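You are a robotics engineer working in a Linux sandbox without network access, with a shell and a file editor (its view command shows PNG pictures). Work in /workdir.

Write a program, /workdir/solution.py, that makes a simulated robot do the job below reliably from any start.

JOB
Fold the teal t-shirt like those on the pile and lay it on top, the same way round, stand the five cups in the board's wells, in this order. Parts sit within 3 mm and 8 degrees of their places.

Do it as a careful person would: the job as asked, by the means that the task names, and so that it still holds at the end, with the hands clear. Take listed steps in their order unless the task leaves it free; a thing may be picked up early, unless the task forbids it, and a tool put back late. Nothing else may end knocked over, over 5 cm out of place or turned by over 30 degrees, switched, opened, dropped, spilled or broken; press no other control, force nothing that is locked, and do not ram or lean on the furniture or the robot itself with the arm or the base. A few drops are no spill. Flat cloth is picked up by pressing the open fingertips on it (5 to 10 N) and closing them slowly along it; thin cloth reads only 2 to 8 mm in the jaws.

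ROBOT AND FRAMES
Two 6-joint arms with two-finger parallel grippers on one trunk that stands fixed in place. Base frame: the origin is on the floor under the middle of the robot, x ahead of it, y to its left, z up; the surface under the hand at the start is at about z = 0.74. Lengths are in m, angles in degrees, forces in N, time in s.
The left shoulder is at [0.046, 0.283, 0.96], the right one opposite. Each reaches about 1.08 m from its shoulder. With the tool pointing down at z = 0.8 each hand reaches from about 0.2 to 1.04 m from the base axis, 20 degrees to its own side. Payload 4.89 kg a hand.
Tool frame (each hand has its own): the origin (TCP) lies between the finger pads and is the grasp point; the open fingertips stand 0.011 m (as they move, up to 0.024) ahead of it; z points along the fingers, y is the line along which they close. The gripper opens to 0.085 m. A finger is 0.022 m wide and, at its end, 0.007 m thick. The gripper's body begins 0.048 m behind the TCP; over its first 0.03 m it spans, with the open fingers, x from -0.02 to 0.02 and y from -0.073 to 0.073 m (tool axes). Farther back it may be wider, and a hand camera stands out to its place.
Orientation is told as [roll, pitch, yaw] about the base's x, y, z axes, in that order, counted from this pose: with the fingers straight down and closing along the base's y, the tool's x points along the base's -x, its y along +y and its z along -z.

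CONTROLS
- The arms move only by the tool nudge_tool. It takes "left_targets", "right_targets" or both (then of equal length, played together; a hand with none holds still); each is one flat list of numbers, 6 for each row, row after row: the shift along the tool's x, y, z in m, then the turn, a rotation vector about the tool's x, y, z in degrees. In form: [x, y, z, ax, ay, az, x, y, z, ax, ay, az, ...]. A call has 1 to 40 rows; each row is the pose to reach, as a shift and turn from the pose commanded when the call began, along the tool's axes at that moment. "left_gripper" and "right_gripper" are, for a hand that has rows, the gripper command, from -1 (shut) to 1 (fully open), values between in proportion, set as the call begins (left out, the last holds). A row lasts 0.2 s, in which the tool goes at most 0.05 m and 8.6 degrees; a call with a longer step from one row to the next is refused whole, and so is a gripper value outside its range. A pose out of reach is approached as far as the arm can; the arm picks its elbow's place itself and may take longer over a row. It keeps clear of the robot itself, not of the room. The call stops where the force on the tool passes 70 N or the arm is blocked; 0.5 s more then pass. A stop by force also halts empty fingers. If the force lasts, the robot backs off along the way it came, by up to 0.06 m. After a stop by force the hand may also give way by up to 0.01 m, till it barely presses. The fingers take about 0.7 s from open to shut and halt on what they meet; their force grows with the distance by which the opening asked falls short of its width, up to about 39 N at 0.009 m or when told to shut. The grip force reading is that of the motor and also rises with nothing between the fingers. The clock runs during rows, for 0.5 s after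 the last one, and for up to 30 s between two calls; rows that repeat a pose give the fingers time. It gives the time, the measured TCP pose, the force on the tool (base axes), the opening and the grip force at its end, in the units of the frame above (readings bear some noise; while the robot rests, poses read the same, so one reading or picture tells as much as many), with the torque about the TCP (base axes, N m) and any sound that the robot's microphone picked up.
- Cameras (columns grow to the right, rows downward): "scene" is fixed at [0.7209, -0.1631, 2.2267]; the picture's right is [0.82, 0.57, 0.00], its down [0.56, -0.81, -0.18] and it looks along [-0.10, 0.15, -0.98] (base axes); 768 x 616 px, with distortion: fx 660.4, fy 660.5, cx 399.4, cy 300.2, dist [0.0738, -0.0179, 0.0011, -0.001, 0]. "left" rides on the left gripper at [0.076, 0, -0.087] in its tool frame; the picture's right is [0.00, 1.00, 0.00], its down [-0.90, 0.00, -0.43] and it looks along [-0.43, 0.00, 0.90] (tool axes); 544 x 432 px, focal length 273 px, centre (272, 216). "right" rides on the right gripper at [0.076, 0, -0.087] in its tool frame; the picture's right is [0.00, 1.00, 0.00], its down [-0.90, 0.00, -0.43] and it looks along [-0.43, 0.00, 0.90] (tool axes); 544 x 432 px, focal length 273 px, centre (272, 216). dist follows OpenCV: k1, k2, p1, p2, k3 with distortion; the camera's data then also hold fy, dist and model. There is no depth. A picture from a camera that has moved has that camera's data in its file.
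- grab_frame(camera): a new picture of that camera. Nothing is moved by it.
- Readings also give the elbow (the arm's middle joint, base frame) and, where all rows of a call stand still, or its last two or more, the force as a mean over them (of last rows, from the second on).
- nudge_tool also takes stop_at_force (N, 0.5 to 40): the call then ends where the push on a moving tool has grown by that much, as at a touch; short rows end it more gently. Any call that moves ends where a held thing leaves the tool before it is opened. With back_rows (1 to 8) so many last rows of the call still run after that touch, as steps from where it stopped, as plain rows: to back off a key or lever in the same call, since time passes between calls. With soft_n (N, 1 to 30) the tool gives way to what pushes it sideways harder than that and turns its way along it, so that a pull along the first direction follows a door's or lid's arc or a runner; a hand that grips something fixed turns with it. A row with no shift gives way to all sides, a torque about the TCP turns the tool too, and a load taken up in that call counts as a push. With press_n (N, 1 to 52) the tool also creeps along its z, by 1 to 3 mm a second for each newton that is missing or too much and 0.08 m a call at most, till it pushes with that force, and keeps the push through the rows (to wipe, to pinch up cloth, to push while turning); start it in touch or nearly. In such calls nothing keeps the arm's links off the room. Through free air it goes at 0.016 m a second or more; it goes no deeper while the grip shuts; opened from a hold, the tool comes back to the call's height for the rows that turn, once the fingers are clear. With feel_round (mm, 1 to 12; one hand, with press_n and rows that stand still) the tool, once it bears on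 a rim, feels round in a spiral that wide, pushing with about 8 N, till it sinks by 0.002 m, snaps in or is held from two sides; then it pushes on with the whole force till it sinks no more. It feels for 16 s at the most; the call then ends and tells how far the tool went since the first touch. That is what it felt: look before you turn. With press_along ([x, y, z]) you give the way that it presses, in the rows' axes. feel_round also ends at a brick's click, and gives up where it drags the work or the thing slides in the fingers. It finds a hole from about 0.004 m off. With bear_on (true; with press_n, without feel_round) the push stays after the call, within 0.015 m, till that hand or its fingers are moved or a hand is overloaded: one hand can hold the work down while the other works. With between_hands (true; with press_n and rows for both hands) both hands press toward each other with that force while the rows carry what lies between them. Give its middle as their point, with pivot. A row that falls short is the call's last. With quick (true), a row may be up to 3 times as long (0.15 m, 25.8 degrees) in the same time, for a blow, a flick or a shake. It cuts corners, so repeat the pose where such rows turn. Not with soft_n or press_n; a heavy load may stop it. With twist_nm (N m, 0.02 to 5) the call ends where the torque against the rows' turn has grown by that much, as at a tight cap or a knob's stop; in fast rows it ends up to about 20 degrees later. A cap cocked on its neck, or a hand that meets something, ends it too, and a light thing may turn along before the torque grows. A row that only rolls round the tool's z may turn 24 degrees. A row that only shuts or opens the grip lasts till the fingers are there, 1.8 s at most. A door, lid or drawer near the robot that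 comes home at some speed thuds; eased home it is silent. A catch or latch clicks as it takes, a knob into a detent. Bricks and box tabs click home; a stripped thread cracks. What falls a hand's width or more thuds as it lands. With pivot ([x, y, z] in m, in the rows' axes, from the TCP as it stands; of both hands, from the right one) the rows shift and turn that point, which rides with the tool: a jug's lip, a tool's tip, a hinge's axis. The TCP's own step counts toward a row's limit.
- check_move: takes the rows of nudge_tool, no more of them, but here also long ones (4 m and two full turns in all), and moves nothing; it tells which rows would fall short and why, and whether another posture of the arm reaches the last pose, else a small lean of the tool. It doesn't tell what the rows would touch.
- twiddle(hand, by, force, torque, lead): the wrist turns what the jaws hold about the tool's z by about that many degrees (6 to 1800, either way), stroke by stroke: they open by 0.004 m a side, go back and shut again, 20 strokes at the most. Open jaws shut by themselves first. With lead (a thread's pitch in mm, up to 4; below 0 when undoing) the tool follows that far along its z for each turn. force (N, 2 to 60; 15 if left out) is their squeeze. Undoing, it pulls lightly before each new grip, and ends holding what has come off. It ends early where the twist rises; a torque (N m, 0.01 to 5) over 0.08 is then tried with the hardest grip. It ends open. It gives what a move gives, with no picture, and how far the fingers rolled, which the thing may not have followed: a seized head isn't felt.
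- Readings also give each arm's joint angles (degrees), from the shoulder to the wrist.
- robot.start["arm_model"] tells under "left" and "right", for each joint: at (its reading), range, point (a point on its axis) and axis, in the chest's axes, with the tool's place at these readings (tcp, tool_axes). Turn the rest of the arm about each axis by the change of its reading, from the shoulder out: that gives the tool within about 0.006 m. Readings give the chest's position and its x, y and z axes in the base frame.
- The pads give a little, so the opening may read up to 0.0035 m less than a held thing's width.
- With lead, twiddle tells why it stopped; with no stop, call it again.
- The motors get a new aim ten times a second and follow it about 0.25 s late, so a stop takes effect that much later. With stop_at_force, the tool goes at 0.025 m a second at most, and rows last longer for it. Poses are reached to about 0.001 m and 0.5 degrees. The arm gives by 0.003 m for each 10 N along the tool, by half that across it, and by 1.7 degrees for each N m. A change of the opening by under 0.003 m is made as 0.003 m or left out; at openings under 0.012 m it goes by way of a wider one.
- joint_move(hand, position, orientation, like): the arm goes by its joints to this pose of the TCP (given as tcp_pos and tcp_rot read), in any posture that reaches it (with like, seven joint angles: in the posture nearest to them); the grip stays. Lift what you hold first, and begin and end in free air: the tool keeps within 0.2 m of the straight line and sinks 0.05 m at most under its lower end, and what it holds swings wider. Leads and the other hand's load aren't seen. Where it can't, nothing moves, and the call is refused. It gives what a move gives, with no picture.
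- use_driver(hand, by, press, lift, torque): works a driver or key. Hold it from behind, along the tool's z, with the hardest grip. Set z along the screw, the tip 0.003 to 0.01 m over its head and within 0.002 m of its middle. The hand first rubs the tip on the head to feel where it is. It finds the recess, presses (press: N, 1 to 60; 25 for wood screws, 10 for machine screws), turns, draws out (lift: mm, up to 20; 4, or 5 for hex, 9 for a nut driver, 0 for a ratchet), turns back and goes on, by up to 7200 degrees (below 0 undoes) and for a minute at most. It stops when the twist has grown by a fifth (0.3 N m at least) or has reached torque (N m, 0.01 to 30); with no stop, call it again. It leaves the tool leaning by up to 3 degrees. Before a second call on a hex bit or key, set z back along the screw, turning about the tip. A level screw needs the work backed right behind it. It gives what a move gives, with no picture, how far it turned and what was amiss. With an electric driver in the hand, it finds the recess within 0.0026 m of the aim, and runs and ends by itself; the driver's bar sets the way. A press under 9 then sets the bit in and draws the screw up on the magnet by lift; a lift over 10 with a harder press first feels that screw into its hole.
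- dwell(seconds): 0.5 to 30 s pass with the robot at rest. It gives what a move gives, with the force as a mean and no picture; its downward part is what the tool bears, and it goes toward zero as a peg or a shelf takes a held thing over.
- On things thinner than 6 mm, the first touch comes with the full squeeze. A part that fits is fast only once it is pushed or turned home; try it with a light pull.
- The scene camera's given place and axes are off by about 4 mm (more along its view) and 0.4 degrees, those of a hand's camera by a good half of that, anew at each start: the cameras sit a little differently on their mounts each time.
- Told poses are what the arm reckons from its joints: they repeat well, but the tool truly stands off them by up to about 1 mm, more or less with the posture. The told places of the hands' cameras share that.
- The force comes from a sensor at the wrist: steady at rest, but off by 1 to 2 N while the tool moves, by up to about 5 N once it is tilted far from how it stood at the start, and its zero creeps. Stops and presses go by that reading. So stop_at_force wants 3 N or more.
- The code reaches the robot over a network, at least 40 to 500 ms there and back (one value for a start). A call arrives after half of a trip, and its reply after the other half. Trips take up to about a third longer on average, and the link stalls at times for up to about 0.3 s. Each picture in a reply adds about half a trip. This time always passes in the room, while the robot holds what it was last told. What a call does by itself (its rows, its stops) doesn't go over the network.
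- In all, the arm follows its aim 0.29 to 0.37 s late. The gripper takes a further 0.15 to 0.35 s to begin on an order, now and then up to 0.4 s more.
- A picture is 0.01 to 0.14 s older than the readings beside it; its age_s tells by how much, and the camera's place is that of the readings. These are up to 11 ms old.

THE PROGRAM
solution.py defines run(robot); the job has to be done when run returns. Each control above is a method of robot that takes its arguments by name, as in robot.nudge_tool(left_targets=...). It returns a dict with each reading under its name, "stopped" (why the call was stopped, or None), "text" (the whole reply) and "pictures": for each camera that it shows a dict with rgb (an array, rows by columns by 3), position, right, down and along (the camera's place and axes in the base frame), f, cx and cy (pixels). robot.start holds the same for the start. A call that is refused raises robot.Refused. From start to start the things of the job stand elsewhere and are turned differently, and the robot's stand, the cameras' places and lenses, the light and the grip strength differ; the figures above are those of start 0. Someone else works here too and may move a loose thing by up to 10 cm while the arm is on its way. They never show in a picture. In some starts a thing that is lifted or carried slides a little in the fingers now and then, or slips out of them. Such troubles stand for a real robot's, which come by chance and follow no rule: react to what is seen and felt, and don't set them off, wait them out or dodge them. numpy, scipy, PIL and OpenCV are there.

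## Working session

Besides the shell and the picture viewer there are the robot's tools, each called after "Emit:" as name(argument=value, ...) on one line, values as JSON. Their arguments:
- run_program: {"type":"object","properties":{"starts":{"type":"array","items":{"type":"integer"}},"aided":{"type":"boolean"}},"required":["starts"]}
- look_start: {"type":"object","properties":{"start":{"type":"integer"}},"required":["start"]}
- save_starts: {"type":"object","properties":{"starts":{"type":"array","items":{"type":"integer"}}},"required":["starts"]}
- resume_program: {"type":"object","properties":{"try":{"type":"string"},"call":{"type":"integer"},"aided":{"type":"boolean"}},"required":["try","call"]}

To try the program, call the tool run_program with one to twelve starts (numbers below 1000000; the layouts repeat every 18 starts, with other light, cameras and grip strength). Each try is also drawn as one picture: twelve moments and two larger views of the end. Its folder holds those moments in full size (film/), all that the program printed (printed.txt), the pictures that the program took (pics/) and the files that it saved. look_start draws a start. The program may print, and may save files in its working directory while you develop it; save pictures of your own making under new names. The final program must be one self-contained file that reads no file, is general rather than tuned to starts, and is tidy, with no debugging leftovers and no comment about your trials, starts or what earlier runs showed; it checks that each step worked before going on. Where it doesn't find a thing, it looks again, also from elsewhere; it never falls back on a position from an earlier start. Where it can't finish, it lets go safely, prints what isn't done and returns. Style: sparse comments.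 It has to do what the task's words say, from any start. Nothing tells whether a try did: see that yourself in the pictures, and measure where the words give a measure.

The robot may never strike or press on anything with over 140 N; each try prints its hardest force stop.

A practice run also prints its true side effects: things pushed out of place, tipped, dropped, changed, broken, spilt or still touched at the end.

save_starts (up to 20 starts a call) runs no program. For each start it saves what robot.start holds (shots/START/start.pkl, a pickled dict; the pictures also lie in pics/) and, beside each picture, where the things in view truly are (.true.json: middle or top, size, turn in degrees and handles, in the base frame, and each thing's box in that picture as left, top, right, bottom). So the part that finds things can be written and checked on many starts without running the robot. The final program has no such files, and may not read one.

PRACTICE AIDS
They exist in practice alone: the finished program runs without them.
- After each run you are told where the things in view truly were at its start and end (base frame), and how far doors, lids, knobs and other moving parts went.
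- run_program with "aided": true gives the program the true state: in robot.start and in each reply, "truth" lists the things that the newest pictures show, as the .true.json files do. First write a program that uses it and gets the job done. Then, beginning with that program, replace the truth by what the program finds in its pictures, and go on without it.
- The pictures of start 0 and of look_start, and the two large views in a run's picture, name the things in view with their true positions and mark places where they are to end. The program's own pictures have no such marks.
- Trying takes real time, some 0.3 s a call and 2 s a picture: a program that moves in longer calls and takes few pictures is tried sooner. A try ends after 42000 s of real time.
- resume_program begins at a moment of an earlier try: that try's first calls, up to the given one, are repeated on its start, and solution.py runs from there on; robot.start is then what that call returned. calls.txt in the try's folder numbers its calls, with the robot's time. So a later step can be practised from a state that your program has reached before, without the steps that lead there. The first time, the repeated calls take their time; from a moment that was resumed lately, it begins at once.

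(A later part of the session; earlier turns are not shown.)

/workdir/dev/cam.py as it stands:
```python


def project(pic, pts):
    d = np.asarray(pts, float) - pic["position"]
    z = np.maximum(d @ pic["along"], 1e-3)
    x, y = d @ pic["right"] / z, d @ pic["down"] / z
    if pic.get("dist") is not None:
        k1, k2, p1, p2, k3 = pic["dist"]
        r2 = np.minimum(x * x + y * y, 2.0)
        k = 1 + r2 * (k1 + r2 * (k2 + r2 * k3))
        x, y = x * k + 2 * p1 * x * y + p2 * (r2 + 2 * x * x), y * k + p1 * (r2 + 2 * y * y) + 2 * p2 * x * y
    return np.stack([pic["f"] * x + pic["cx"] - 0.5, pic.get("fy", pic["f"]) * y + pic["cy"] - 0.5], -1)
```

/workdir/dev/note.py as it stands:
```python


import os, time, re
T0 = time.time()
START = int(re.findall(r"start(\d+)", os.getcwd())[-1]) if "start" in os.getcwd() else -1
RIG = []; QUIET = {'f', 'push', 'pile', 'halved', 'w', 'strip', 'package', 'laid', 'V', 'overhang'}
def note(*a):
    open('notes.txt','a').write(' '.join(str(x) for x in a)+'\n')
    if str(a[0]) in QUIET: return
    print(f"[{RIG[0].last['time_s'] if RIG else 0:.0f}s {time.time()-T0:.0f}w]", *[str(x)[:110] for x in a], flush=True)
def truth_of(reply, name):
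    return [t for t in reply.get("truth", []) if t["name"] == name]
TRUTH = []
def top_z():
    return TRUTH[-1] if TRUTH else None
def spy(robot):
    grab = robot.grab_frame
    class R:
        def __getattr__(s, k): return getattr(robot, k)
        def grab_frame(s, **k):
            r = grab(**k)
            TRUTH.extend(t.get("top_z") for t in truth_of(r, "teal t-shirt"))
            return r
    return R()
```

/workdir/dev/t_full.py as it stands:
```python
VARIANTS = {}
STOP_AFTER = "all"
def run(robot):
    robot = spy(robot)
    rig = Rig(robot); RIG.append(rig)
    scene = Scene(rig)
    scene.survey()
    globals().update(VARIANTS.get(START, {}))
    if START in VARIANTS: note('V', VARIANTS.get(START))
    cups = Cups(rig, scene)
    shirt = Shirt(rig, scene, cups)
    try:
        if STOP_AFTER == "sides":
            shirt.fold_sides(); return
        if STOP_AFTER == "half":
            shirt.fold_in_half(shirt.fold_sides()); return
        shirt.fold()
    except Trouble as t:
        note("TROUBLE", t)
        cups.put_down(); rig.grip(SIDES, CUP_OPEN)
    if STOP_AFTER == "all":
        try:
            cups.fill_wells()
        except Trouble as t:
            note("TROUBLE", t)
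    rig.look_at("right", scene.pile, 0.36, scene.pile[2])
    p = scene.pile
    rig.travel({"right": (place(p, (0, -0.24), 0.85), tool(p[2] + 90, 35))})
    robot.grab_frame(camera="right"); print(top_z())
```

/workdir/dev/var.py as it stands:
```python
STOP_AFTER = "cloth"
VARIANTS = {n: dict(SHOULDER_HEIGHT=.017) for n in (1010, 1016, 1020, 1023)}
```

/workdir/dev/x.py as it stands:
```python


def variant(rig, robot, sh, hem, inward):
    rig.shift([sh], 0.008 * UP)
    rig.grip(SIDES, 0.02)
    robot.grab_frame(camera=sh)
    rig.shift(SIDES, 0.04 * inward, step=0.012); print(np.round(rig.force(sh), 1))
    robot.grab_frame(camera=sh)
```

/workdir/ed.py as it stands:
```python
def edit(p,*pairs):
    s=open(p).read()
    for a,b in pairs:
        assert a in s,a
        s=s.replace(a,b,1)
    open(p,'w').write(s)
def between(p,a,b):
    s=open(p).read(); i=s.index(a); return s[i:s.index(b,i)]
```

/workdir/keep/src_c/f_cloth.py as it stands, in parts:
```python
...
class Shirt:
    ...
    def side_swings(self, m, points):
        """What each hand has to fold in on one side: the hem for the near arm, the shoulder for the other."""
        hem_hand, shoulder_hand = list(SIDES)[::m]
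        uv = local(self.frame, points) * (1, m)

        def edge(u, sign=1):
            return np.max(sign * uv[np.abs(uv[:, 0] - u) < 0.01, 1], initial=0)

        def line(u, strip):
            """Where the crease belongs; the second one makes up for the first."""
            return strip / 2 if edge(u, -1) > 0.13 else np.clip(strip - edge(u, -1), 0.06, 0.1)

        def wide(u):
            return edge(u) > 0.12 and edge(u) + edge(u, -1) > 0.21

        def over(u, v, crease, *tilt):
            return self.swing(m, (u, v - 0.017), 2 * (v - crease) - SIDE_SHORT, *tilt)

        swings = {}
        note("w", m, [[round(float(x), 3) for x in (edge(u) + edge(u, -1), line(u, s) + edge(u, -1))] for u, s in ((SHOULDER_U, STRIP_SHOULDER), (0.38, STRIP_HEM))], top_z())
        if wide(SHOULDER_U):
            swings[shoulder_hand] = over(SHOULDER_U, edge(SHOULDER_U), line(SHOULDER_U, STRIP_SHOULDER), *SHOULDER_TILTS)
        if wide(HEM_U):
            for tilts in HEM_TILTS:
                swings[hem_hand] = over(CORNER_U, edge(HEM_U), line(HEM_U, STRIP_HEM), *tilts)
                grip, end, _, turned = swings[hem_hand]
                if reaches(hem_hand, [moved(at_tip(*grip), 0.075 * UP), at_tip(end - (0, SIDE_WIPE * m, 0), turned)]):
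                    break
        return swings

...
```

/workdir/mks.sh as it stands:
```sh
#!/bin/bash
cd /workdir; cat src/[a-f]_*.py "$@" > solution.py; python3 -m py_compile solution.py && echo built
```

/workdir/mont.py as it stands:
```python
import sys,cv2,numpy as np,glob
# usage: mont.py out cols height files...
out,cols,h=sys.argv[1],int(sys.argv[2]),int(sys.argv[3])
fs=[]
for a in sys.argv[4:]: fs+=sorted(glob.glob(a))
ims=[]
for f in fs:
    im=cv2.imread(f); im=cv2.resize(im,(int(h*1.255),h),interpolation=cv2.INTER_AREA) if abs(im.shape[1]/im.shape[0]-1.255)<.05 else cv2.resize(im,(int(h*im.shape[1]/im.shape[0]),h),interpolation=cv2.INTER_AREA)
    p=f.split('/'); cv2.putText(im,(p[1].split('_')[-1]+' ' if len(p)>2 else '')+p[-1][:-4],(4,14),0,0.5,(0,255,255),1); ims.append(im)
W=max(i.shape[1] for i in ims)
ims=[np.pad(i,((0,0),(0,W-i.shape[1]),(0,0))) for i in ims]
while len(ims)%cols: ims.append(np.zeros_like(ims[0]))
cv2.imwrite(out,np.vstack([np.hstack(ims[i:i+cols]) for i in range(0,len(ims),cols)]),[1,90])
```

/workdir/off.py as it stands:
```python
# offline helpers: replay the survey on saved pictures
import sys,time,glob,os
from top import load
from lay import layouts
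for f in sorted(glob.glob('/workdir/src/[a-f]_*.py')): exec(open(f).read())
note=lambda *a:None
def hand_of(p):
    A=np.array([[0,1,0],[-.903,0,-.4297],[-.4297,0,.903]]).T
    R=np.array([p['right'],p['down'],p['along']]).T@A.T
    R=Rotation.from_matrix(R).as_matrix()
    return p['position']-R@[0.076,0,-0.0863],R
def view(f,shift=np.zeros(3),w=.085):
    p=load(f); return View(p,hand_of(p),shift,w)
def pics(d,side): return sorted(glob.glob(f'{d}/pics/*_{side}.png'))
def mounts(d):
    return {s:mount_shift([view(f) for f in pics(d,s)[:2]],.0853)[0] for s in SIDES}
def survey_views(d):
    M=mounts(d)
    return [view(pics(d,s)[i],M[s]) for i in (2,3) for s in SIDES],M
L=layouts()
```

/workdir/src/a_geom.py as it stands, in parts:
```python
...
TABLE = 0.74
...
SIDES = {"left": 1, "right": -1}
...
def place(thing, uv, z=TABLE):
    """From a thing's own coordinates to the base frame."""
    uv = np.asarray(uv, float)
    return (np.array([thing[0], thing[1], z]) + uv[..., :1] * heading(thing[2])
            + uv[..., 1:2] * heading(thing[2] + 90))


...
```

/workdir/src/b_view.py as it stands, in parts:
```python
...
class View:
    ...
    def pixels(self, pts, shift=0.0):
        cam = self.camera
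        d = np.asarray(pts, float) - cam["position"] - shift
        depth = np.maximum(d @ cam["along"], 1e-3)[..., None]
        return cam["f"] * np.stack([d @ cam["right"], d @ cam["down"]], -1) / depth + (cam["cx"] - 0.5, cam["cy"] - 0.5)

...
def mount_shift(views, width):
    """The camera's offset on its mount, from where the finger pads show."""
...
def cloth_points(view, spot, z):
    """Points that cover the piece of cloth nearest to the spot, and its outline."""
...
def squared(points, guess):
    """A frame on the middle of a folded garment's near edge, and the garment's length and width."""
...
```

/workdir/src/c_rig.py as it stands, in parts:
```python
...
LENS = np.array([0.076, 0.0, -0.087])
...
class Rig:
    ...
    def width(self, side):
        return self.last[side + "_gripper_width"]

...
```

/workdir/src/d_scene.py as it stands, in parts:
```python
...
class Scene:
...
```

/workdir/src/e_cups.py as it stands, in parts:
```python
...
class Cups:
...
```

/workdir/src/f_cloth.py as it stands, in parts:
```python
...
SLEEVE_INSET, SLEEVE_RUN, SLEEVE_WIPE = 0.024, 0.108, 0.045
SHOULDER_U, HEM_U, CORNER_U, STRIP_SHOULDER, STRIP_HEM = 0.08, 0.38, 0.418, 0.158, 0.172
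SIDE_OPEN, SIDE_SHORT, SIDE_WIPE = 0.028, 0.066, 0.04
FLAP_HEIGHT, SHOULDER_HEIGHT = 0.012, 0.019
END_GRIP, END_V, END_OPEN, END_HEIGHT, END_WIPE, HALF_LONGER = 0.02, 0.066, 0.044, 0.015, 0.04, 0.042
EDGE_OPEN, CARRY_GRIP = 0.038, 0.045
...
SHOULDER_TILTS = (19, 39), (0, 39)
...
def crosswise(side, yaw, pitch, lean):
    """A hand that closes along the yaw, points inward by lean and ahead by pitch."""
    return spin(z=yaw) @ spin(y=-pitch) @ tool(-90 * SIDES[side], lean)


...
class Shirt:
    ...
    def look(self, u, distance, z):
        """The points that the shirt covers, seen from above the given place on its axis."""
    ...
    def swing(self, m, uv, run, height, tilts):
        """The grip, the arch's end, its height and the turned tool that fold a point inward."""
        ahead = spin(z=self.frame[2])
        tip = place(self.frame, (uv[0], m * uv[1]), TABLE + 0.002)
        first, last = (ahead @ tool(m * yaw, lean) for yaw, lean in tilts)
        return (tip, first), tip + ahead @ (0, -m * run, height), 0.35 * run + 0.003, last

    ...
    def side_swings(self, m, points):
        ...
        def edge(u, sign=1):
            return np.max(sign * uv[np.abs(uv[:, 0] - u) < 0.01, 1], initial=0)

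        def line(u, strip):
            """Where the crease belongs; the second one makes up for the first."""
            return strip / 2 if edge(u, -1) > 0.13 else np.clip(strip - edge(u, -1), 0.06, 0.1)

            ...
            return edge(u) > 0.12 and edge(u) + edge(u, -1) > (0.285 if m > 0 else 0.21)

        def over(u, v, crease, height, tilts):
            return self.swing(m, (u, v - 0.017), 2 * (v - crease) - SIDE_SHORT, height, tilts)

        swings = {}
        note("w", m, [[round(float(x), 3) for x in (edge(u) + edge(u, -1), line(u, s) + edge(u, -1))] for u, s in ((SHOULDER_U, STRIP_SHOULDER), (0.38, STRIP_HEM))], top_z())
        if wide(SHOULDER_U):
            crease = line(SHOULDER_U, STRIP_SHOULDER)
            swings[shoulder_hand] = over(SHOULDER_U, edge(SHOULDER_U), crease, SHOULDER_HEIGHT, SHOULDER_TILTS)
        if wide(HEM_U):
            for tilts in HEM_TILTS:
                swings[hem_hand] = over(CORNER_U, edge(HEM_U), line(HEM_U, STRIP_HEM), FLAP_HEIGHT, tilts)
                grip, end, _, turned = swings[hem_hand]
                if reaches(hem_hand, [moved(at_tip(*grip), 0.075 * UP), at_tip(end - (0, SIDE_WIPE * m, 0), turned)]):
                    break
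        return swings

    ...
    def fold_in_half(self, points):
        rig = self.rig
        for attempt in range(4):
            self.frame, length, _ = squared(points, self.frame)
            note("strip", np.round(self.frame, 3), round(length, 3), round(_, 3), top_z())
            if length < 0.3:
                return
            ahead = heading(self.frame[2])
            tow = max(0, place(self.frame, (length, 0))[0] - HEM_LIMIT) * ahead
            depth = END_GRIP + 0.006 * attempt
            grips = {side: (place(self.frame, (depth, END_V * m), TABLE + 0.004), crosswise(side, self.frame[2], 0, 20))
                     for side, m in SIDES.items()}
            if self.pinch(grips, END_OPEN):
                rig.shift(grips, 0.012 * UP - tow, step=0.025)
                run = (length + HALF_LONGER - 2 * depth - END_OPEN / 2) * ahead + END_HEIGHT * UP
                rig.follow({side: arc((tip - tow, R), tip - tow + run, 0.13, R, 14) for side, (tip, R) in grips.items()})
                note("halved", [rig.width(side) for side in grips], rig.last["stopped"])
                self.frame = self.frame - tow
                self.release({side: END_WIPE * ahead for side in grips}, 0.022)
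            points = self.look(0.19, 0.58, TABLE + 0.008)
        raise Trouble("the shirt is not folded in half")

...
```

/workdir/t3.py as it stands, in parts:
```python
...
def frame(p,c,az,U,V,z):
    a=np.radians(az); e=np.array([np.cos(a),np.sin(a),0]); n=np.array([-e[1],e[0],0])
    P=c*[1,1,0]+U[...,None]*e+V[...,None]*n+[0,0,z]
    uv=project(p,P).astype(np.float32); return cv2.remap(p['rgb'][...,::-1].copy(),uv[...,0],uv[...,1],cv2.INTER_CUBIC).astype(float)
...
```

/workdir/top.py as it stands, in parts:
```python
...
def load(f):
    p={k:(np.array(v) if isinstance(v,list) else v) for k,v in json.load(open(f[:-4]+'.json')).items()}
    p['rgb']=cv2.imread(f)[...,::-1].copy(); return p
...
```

View /workdir/v/m.jpg

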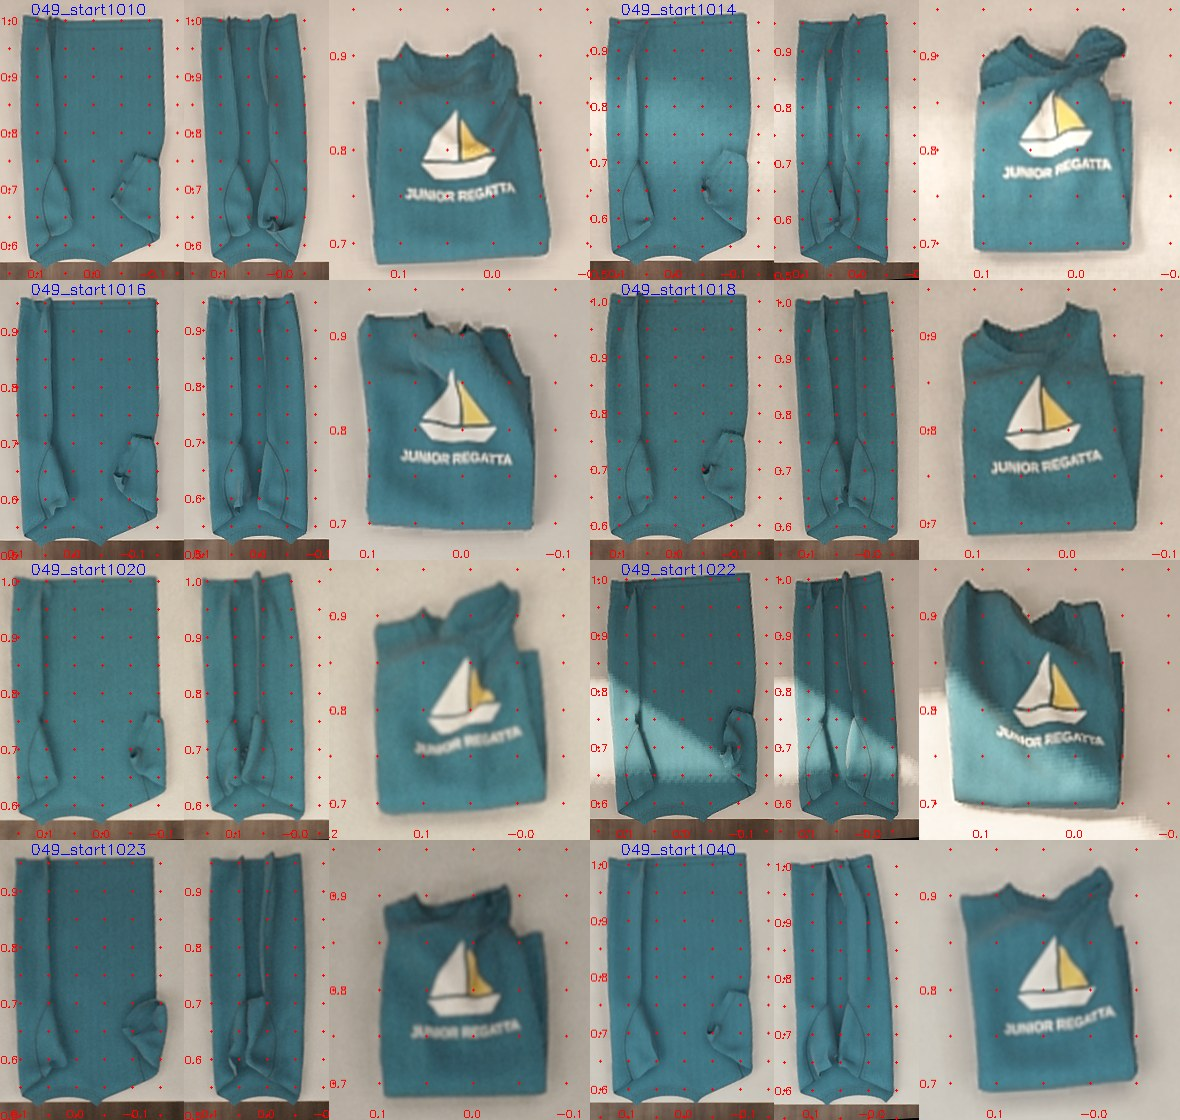

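View /workdir/v/end.jpg

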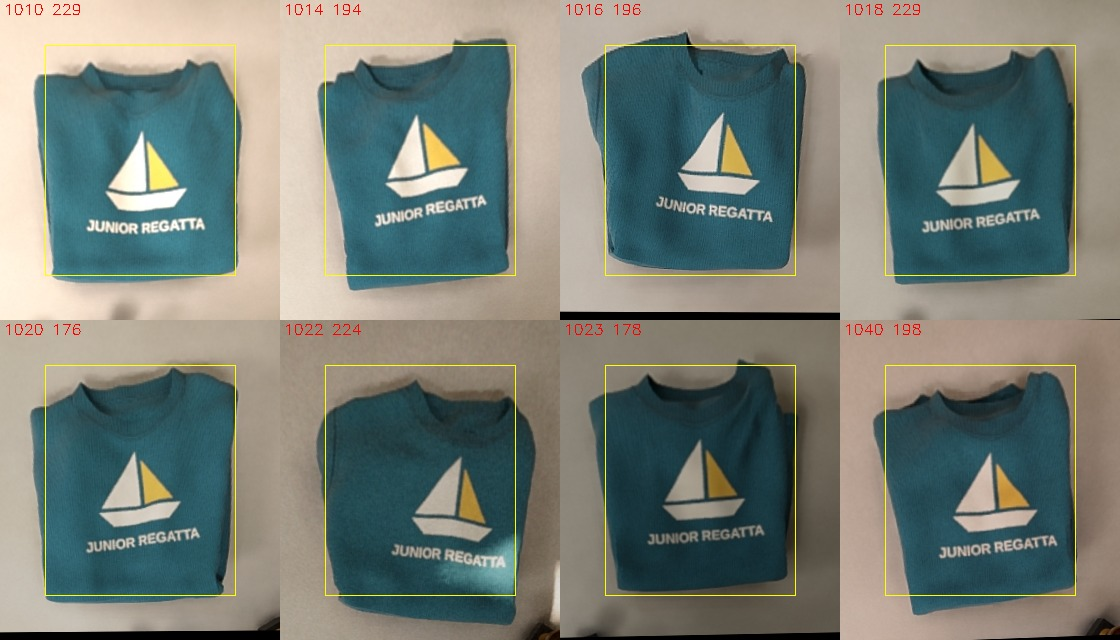

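View /workdir/v/side.jpg

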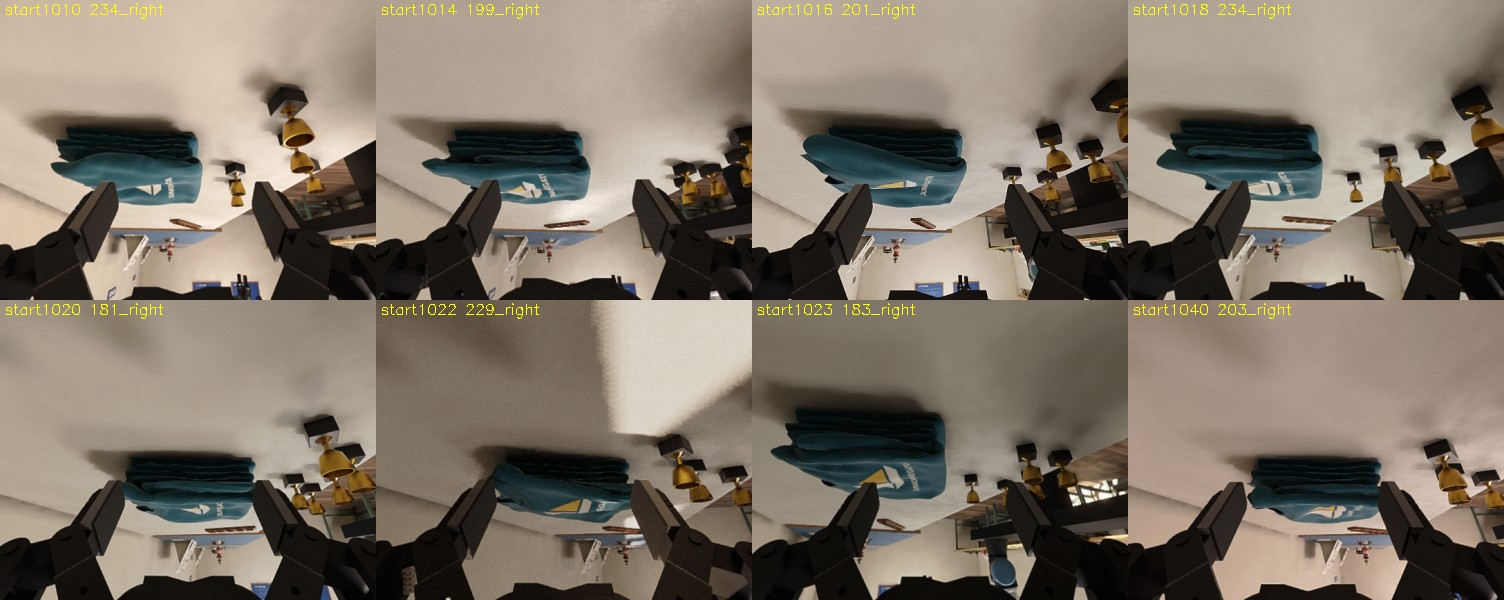

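```bash
cd /workdir && for d in runs/049_* runs/041_* runs/040_* runs/039_*; do echo $d $(grep -E '^(halved)' $d/notes.txt); done; cat > rep6.py <<'E'
# usage: rep6.py dirs... -> v/m.jpg : strip's neck end with the half-fold grips drawn, and the package
from off import *
from top import topview
cells=[]; H=210
for d in sys.argv[1:]:
    P=[(f,load(f)) for f in pics(d,'left')]
    def aim(p):
        a=p['along']-0.257*p['down']; return p['position']+a*(0.75-p['position'][2])/a[2]
    big=[(f,p) for f,p in P if p['position'][2]>1.0 and int(f.split('/')[-1][:3])>11 and np.linalg.norm(aim(p)-p['position'])>.555][-2:]
    sh=mount_shift([view(f) for f in pics(d,'left')[:2]],.0853)[0]
    v=view(big[0][0],sh); c=aim(big[0][1])
    try: fr,l,w=squared(cloth_points(v,c,TABLE+.004)[0],(c[0]-.19,c[1],0))
    except Exception: continue
    def rect(v,p,us,vs,z):
        px=v.pixels(place(fr,np.stack(np.meshgrid(us,vs,indexing='ij'),-1),z)).astype(np.float32)
        im=cv2.remap(p['rgb'][...,::-1].copy(),px[...,0],px[...,1],cv2.INTER_CUBIC)
        g=im.astype(float); m=(g[...,1]>g[...,2]*1.3); return np.clip(g*125/np.median(g[...,1][m]),0,255).astype(np.uint8)
    a=rect(v,big[0][1],np.arange(.17,-.04,-.001)[:H],np.arange(.11,-.11,-.001),.745)
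    for m in (1,-1):
        for e in (-1,1):
            u=END_GRIP+e*END_OPEN/2; cv2.line(a,(int(110-1000*m*END_V-11),int(170-1000*u)),(int(110-1000*m*END_V+11),int(170-1000*u)),(0,0,255),1)
    b=rect(view(big[1][0],sh),big[1][1],np.linspace(.96-fr[0],.66-fr[0],H),np.linspace(.125,-.125,175),.755)
    row=np.hstack([a,b]); cv2.putText(row,d.split('/')[-1],(10,14),0,.5,(255,0,0),1); cells.append(row)
while len(cells)%4: cells.append(cells[0]*0)
cv2.imwrite('v/m.jpg',np.vstack([np.hstack(cells[i:i+4]) for i in range(0,len(cells),4)]),[1,88])
E
python3 rep6.py runs/049_* runs/041_* runs/040_* runs/039_*
```

```text
runs/049_start1010 halved [0.0027, 0.0032] None
runs/049_start1014 halved [0.003, 0.0044] None
runs/049_start1016 halved [0.002, 0.0043] None
runs/049_start1018 halved [0.0024, 0.0036] None
runs/049_start1020 halved [0.0029, 0.0032] None
runs/049_start1022 halved [0.002, 0.0032] None
runs/049_start1023 halved [0.0025, 0.0037] None
runs/049_start1040 halved [0.0026, 0.0026] None
runs/041_start318 halved [0.0039, 0.0031] None
runs/041_start322 halved [0.0025, 0.004] None
runs/041_start323 halved [0.004, 0.004] None
runs/041_start325 halved [0.0032, 0.0049] None
runs/041_start331 halved [0.0027, 0.0037] None
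runs/041_start334 halved [0.0028, 0.0036] None
runs/041_start335 halved [0.0043, 0.0043] None
runs/041_start349 halved [0.002, 0.0036] None
runs/040_start313 halved [0.0036, 0.0043] None
runs/040_start318 halved [0.0039, 0.0039] None
runs/040_start319 halved [0.0023, 0.0041] None
runs/040_start320 halved [0.0032, 0.0038] None
runs/040_start324 halved [0.0028, 0.0036] None
runs/040_start331
runs/040_start335 halved [0.0049, 0.0041] None
runs/039_start300 halved [0.0028, 0.0043] None
runs/039_start308 halved [0.0029, 0.0036] None
runs/039_start313 halved [0.0024, 0.0036] None
runs/039_start318 halved [0.002, 0.0031] None
runs/039_start320 halved [0.0026, 0.0035] None
runs/039_start326 halved [0.0032, 0.0032] None
runs/039_start331 halved [0.0031, 0.0037] None
runs/039_start334 halved [0.0028, 0.0048] None
```

View /workdir/v/m.jpg

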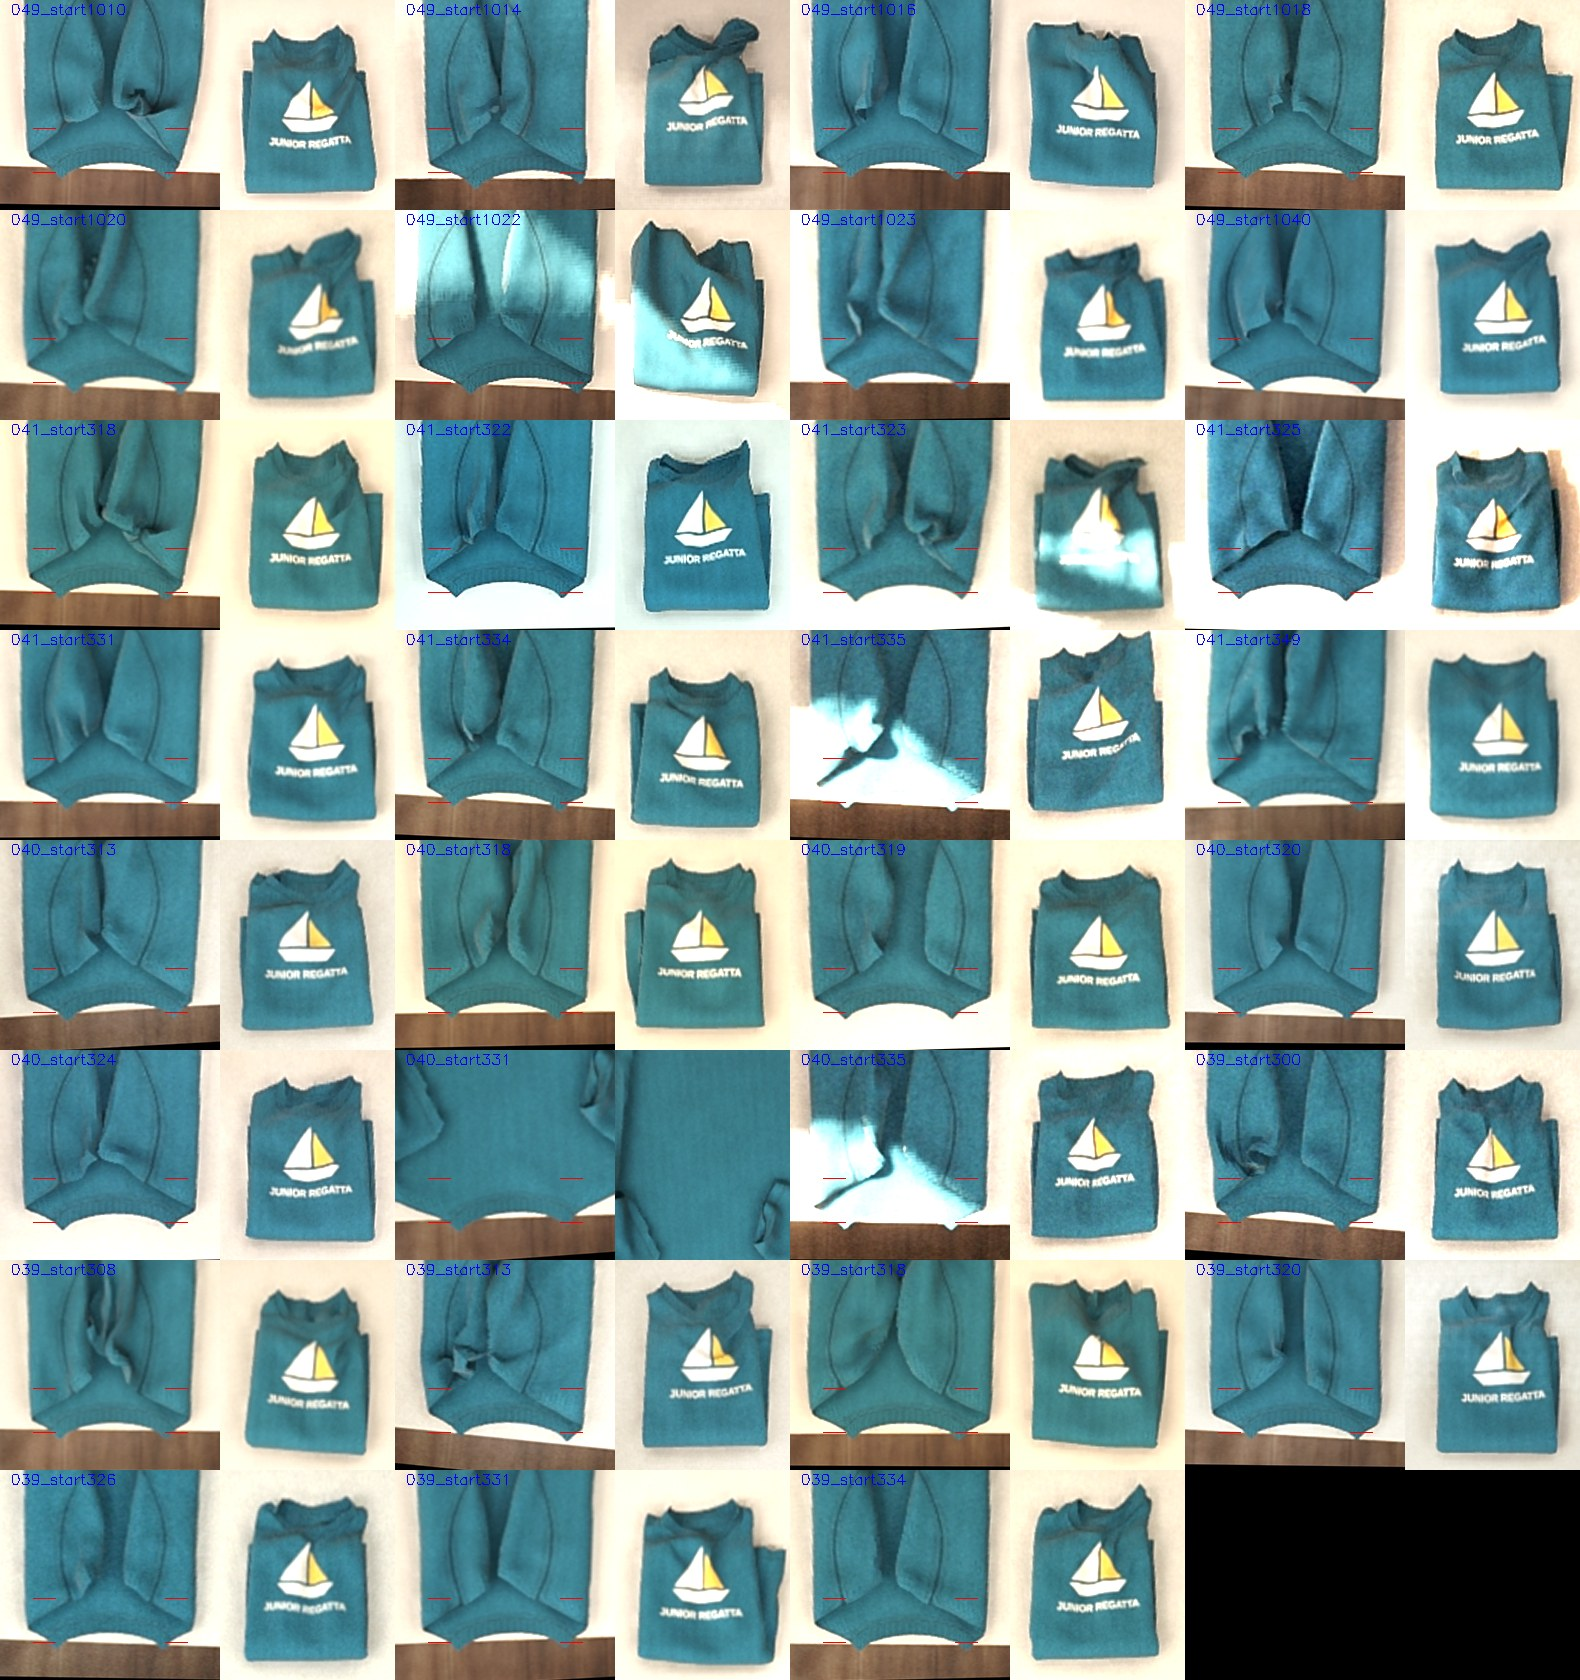

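```bash
cd /workdir && cat > wst.py <<'E'
import sys,glob,re,numpy as np,ast
for g in sys.argv[1:]:
    R=[]
    for d in sorted(glob.glob(f'runs/{g}*')):
        W=[(int(l.split()[1]),ast.literal_eval(l[l.index('[['):l.index(']]')+2])) for l in open(d+'/notes.txt') if l.startswith('w ')]
        a=[w for m,w in W if m==1]; b=[w for m,w in W if m==-1]
        if len(a)!=2 or len(b)!=2: print(d,'retries',len(a),len(b)); continue
        R.append([a[0][0][0],a[1][0][0]-a[1][0][1],b[1][0][0]-b[0][0][1],b[1][0][0],a[1][1][0]-a[1][1][1],b[1][1][0]-b[0][1][1],b[1][1][0]])
    R=np.array(R)*1000; print(g,len(R),'w0 sh1 sh2 shW hem1 hem2 hemW',R.mean(0).round(1),R.std(0).round(1))
    if len(sys.argv)==2: print(R.round())
E
python3 wst.py 033 039 040 041 049
```

```text
runs/033_start223 retries 4 0
runs/033_start230 retries 3 2
033 10 w0 sh1 sh2 shW hem1 hem2 hemW [322.2   4.8  11.3 173.3  -0.9   0.4 176.2] [9.7 5.4 2.9 2.9 8.8 8.2 8. ]
039 8 w0 sh1 sh2 shW hem1 hem2 hemW [ 3.238e+02  3.800e+00  1.160e+01  1.696e+02  1.000e-01 -5.100e+00
  1.669e+02] [10.2  4.8  5.3  5.3  8.4  6.2  6.2]
runs/040_start331 retries 4 0
040 6 w0 sh1 sh2 shW hem1 hem2 hemW [329.3   1.7  13.2 171.2  -2.3   4.7 176.7] [9.4 3.4 4.2 4.2 6.8 6.  6. ]
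041 8 w0 sh1 sh2 shW hem1 hem2 hemW [322.8   5.4  12.9 170.9   1.   -1.2 170.8] [9.8 2.1 3.1 3.1 7.1 6.7 6.7]
049 8 w0 sh1 sh2 shW hem1 hem2 hemW [316.5  13.4  10.9 169.4   1.8  -8.5 163.5] [9.5 5.2 7.7 6.7 3.2 5.9 5.9]
```

```bash
cd /workdir && python3 - <<'E'
from ed import *
edit('src/f_cloth.py',
('''0.08, 0.38, 0.418, 0.158, 0.172
SIDE_OPEN, SIDE_SHORT, SIDE_WIPE = 0.028, 0.066, 0.04
FLAP_HEIGHT, SHOULDER_HEIGHT = 0.012, 0.019
''','''0.08, 0.38, 0.418, 0.168, 0.172
SIDE_OPEN, SIDE_WIPE = 0.028, 0.04
HEM_SHORT, SHOULDER_SHORT, FLAP_HEIGHT, SHOULDER_HEIGHT = 0.066, 0.044, 0.012, 0.019
END_PITCH = 5
'''),
('''        def over(u, v, crease, height, tilts):
            return self.swing(m, (u, v - 0.017), 2 * (v - crease) - SIDE_SHORT, height, tilts)
''','''        def over(u, v, crease, short, *manner):
            return self.swing(m, (u, v - 0.017), 2 * (v - crease) - short, *manner)
'''),
('''            crease = line(SHOULDER_U, STRIP_SHOULDER)
            swings[shoulder_hand] = over(SHOULDER_U, edge(SHOULDER_U), crease, SHOULDER_HEIGHT, SHOULDER_TILTS)
''','''            swings[shoulder_hand] = over(SHOULDER_U, edge(SHOULDER_U), line(SHOULDER_U, STRIP_SHOULDER),
                                         SHOULDER_SHORT, SHOULDER_HEIGHT, SHOULDER_TILTS)
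'''),
('''line(HEM_U, STRIP_HEM), FLAP_HEIGHT''','''line(HEM_U, STRIP_HEM), HEM_SHORT, FLAP_HEIGHT'''),
('''crosswise(side, self.frame[2], 0, 20))''','''crosswise(side, self.frame[2], END_PITCH, 20))'''))
E
cat > dev/t_half.py <<'E'


def run(robot):
    robot = spy(robot)
    rig = Rig(robot); RIG.append(rig)
    scene = Scene(rig); scene.pile = np.array([0.95, -0.37, 0]); rig.mount = {s: np.array(v) for s, v in MOUNTS[START].items()}
    p, R = rig.aim["left"]; a = R @ (-0.19, 0, 0.98); c = p + R @ LENS; c = c + a * (TABLE - c[2]) / a[2]
    scene.shirt = np.array([c[0] - 0.19, c[1], 0])
    shirt = Shirt(rig, scene, Cups(rig, scene))
    shift, release = rig.shift, shirt.release
    def snap():
        for s in SIDES: robot.grab_frame(camera=s)
    def shift2(sides, by, **k):
        r = shift(sides, by, **k)
        if k.get("step") == 0.025: print([rig.width(s) for s in SIDES]); snap()
        return r
    def release2(*a): snap(); release(*a)
    rig.shift, shirt.release = shift2, release2
    shirt.fold_in_half(shirt.look(0.19, 0.58, TABLE + 0.004))
E
cat > mounts.py <<'E'
from off import *
print('MOUNTS =',{int(d.split('start')[1]):{s:v.round(5).tolist() for s,v in mounts(d).items()} for d in sys.argv[1:]})
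E
python3 mounts.py runs/049_* > dev/x.py; ./mks.sh dev/note.py dev/t_half.py dev/x.py; for n in 1016 1022 1014 1020; do echo == $n; awk '$1>62 && $1<100{printf "%s:%s%s ", $1,$2,substr($4,1,1)}' runs/049_start$n/calls.txt; echo; done
```

```text
built
== 1016
63:93.9n 64:96.8n 65:98.4n 66:100.0n 67:101.3n 68:103.7n 69:103.7g 70:106.5n 71:107.9n 72:108.0g 73:108.2g 74:109.8n 75:110.7n 76:112.1n 77:117.8n 78:120.6n 79:122.5n 80:124.1n 81:125.5n 82:127.6n 83:127.7g 84:130.3n 85:131.7n 86:131.8g 87:131.9g 88:133.1n 89:134.1n 90:135.4n 91:141.2n 92:143.9n 93:145.7n 94:147.2n 95:148.6n 96:150.9n 97:151.0g 98:153.5n 99:154.6n 
== 1022
63:90.2n 64:91.6n 65:93.8n 66:94.0g 67:96.8n 68:98.2n 69:98.4g 70:98.5g 71:99.8n 72:101.1n 73:102.5n 74:108.3n 75:110.8n 76:113.7n 77:115.3n 78:116.9n 79:118.3n 80:120.5n 81:120.6g 82:123.2n 83:124.6n 84:124.7g 85:124.9g 86:126.2n 87:127.2n 88:128.6n 89:134.4n 90:137.3n 91:139.1n 92:140.7n 93:142.0n 94:144.6n 95:144.7g 96:147.1n 97:148.3n 98:148.3g 99:148.5g 
== 1014
63:93.3n 64:95.0n 65:97.8n 66:99.3n 67:100.8n 68:102.2n 69:104.4n 70:104.5g 71:107.1n 72:108.4n 73:108.5g 74:108.7g 75:109.9n 76:110.8n 77:112.1n 78:117.8n 79:120.7n 80:122.2n 81:123.7n 82:125.0n 83:127.4n 84:127.6g 85:130.0n 86:131.1n 87:131.2g 88:131.4g 89:132.6n 90:133.5n 91:134.8n 92:137.6n 93:139.1n 94:143.0n 95:144.7n 96:146.2n 97:147.6n 98:149.8n 99:150.0g 
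== 1020
63:91.7n 64:97.5n 65:100.2n 66:101.8n 67:103.4n 68:104.8n 69:107.0n 70:107.0g 71:109.8n 72:111.2n 73:111.3g 74:111.5g 75:112.7n 76:113.7n 77:115.1n 78:121.1n 79:123.8n 80:125.6n 81:127.2n 82:128.7n 83:131.4n 84:131.5g 85:134.0n 86:135.2n 87:135.2g 88:135.4g 89:136.7n 90:137.7n 91:139.0n 92:141.6n 93:143.6n 94:147.6n 95:149.2n 96:150.8n 97:152.2n 98:154.8n 99:154.9g 
```

Emit:
resume_program(try="049_start1016", call=97, aided=true)

```text
start 1016: the program ran to its end; ended at 178 s after 22 calls; force stops 0; side effects: none; picture: runs/050_start1016/film.png
truly, at the start (base frame, m): teal t-shirt middle [0.784, 0.0, 0.742], its own corners (two of the hem, then the upper outer ends) [[1.016, 0.166, 0.742], [1.015, -0.167, 0.742], [0.669, -0.253, 0.743], [0.669, 0.252, 0.743]], the middle of its top edge [0.581, 0.0, 0.742], 100% lying open; prize board middle [0.725, 0.406, 0.75], turned -151.0 degrees; prize cup middle [0.584, -0.248, 0.771], turned -170.0 degrees; prize cup middle [0.698, -0.472, 0.771], turned -135.0 degrees; prize cup middle [0.58, -0.332, 0.771], turned -172.0 degrees; prize cup middle [0.682, -0.558, 0.771], turned -84.0 degrees; prize cup middle [0.602, -0.455, 0.771], turned -138.0 degrees; folded teal t-shirt middle [0.909, -0.338, 0.771], turned -77.0 degrees; folded teal t-shirt middle [0.905, -0.345, 0.75], turned -79.0 degrees
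truly, at the end (base frame, m): teal t-shirt middle [0.791, 0.011, 0.753], its own corners (two of the hem, then the upper outer ends) [[0.857, 0.042, 0.751], [0.852, -0.003, 0.749], [0.847, -0.031, 0.763], [0.843, 0.039, 0.77]], the middle of its top edge [0.915, 0.016, 0.742], 27% lying open; prize board middle [0.725, 0.406, 0.75], turned -151.0 degrees; prize cup middle [0.669, -0.33, 0.771], turned -170.0 degrees; prize cup middle [0.698, -0.472, 0.771], turned -135.0 degrees; prize cup middle [0.58, -0.332, 0.771], turned -172.0 degrees; prize cup middle [0.682, -0.558, 0.771], turned -84.0 degrees; prize cup middle [0.602, -0.455, 0.771], turned -138.0 degrees
[0.0035, 0.0049]
```

Emit:
resume_program(try="049_start1022", call=95, aided=true)

```text
start 1022: the program ran to its end; ended at 174 s after 21 calls; force stops 0; side effects: none; picture: runs/051_start1022/film.png
truly, at the start (base frame, m): teal t-shirt middle [0.834, -0.05, 0.742], its own corners (two of the hem, then the upper outer ends) [[1.066, 0.116, 0.742], [1.065, -0.217, 0.742], [0.719, -0.303, 0.743], [0.719, 0.202, 0.743]], the middle of its top edge [0.631, -0.05, 0.742], 100% lying open; prize board middle [0.825, 0.417, 0.75], turned -136.0 degrees; prize cup middle [0.609, -0.536, 0.771], turned -117.0 degrees; prize cup middle [0.635, -0.357, 0.771], turned -172.0 degrees; prize cup middle [0.751, -0.486, 0.771], turned -144.0 degrees; prize cup middle [0.669, -0.548, 0.771], turned -170.0 degrees; prize cup middle [0.712, -0.405, 0.771], turned -97.0 degrees
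truly, at the end (base frame, m): teal t-shirt middle [0.797, 0.039, 0.755], its own corners (two of the hem, then the upper outer ends) [[0.858, 0.056, 0.751], [0.865, 0.031, 0.749], [0.841, 0.015, 0.771], [0.837, 0.087, 0.775]], the middle of its top edge [0.918, 0.029, 0.742], 27% lying open; prize board middle [0.825, 0.417, 0.75], turned -136.0 degrees; prize cup middle [0.609, -0.536, 0.771], turned -117.0 degrees; prize cup middle [0.635, -0.357, 0.771], turned -172.0 degrees; prize cup middle [0.751, -0.486, 0.771], turned -144.0 degrees; prize cup middle [0.669, -0.548, 0.771], turned -170.0 degrees; prize cup middle [0.712, -0.405, 0.771], turned -97.0 degrees
[0.0024, 0.0036]
```

```bash
cd /workdir; python3 mont.py v/m.jpg 5 300 $(for d in $(ls -d runs/* | tail -2); do ls $d/pics/*.png | tail -5; done)
```

```text
(no output)
```

View /workdir/v/m.jpg

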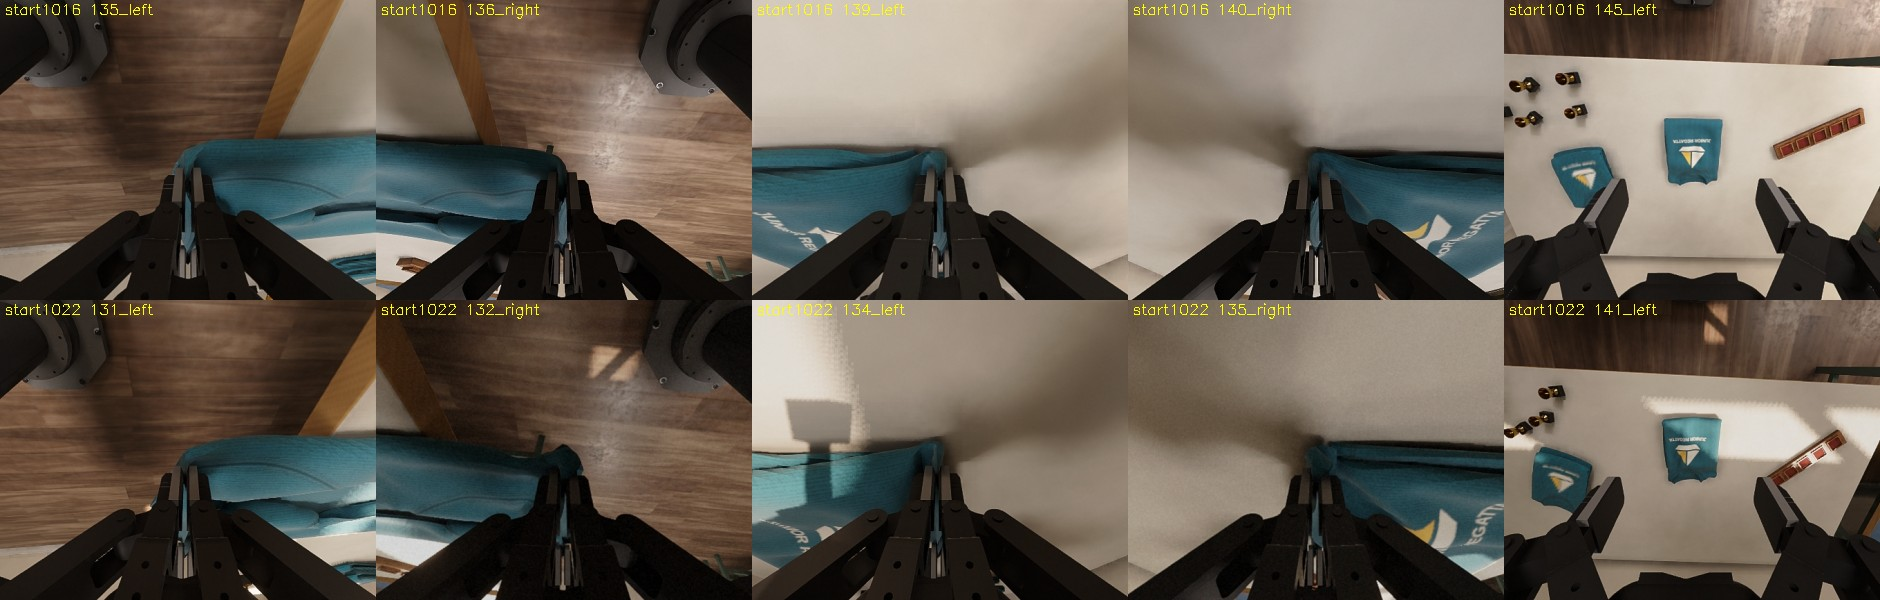

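```bash
cd /workdir; echo 'STOP_AFTER = "cloth"' > dev/var.py; ./mks.sh dev/note.py dev/t_full.py dev/var.py; python3 -c "print([(n,n%18) for n in (1044,1045,1047,1048,1049,1051,1055,1057,1060,1061)])"
```

```text
built
[(1044, 0), (1045, 1), (1047, 3), (1048, 4), (1049, 5), (1051, 7), (1055, 11), (1057, 13), (1060, 16), (1061, 17)]
```

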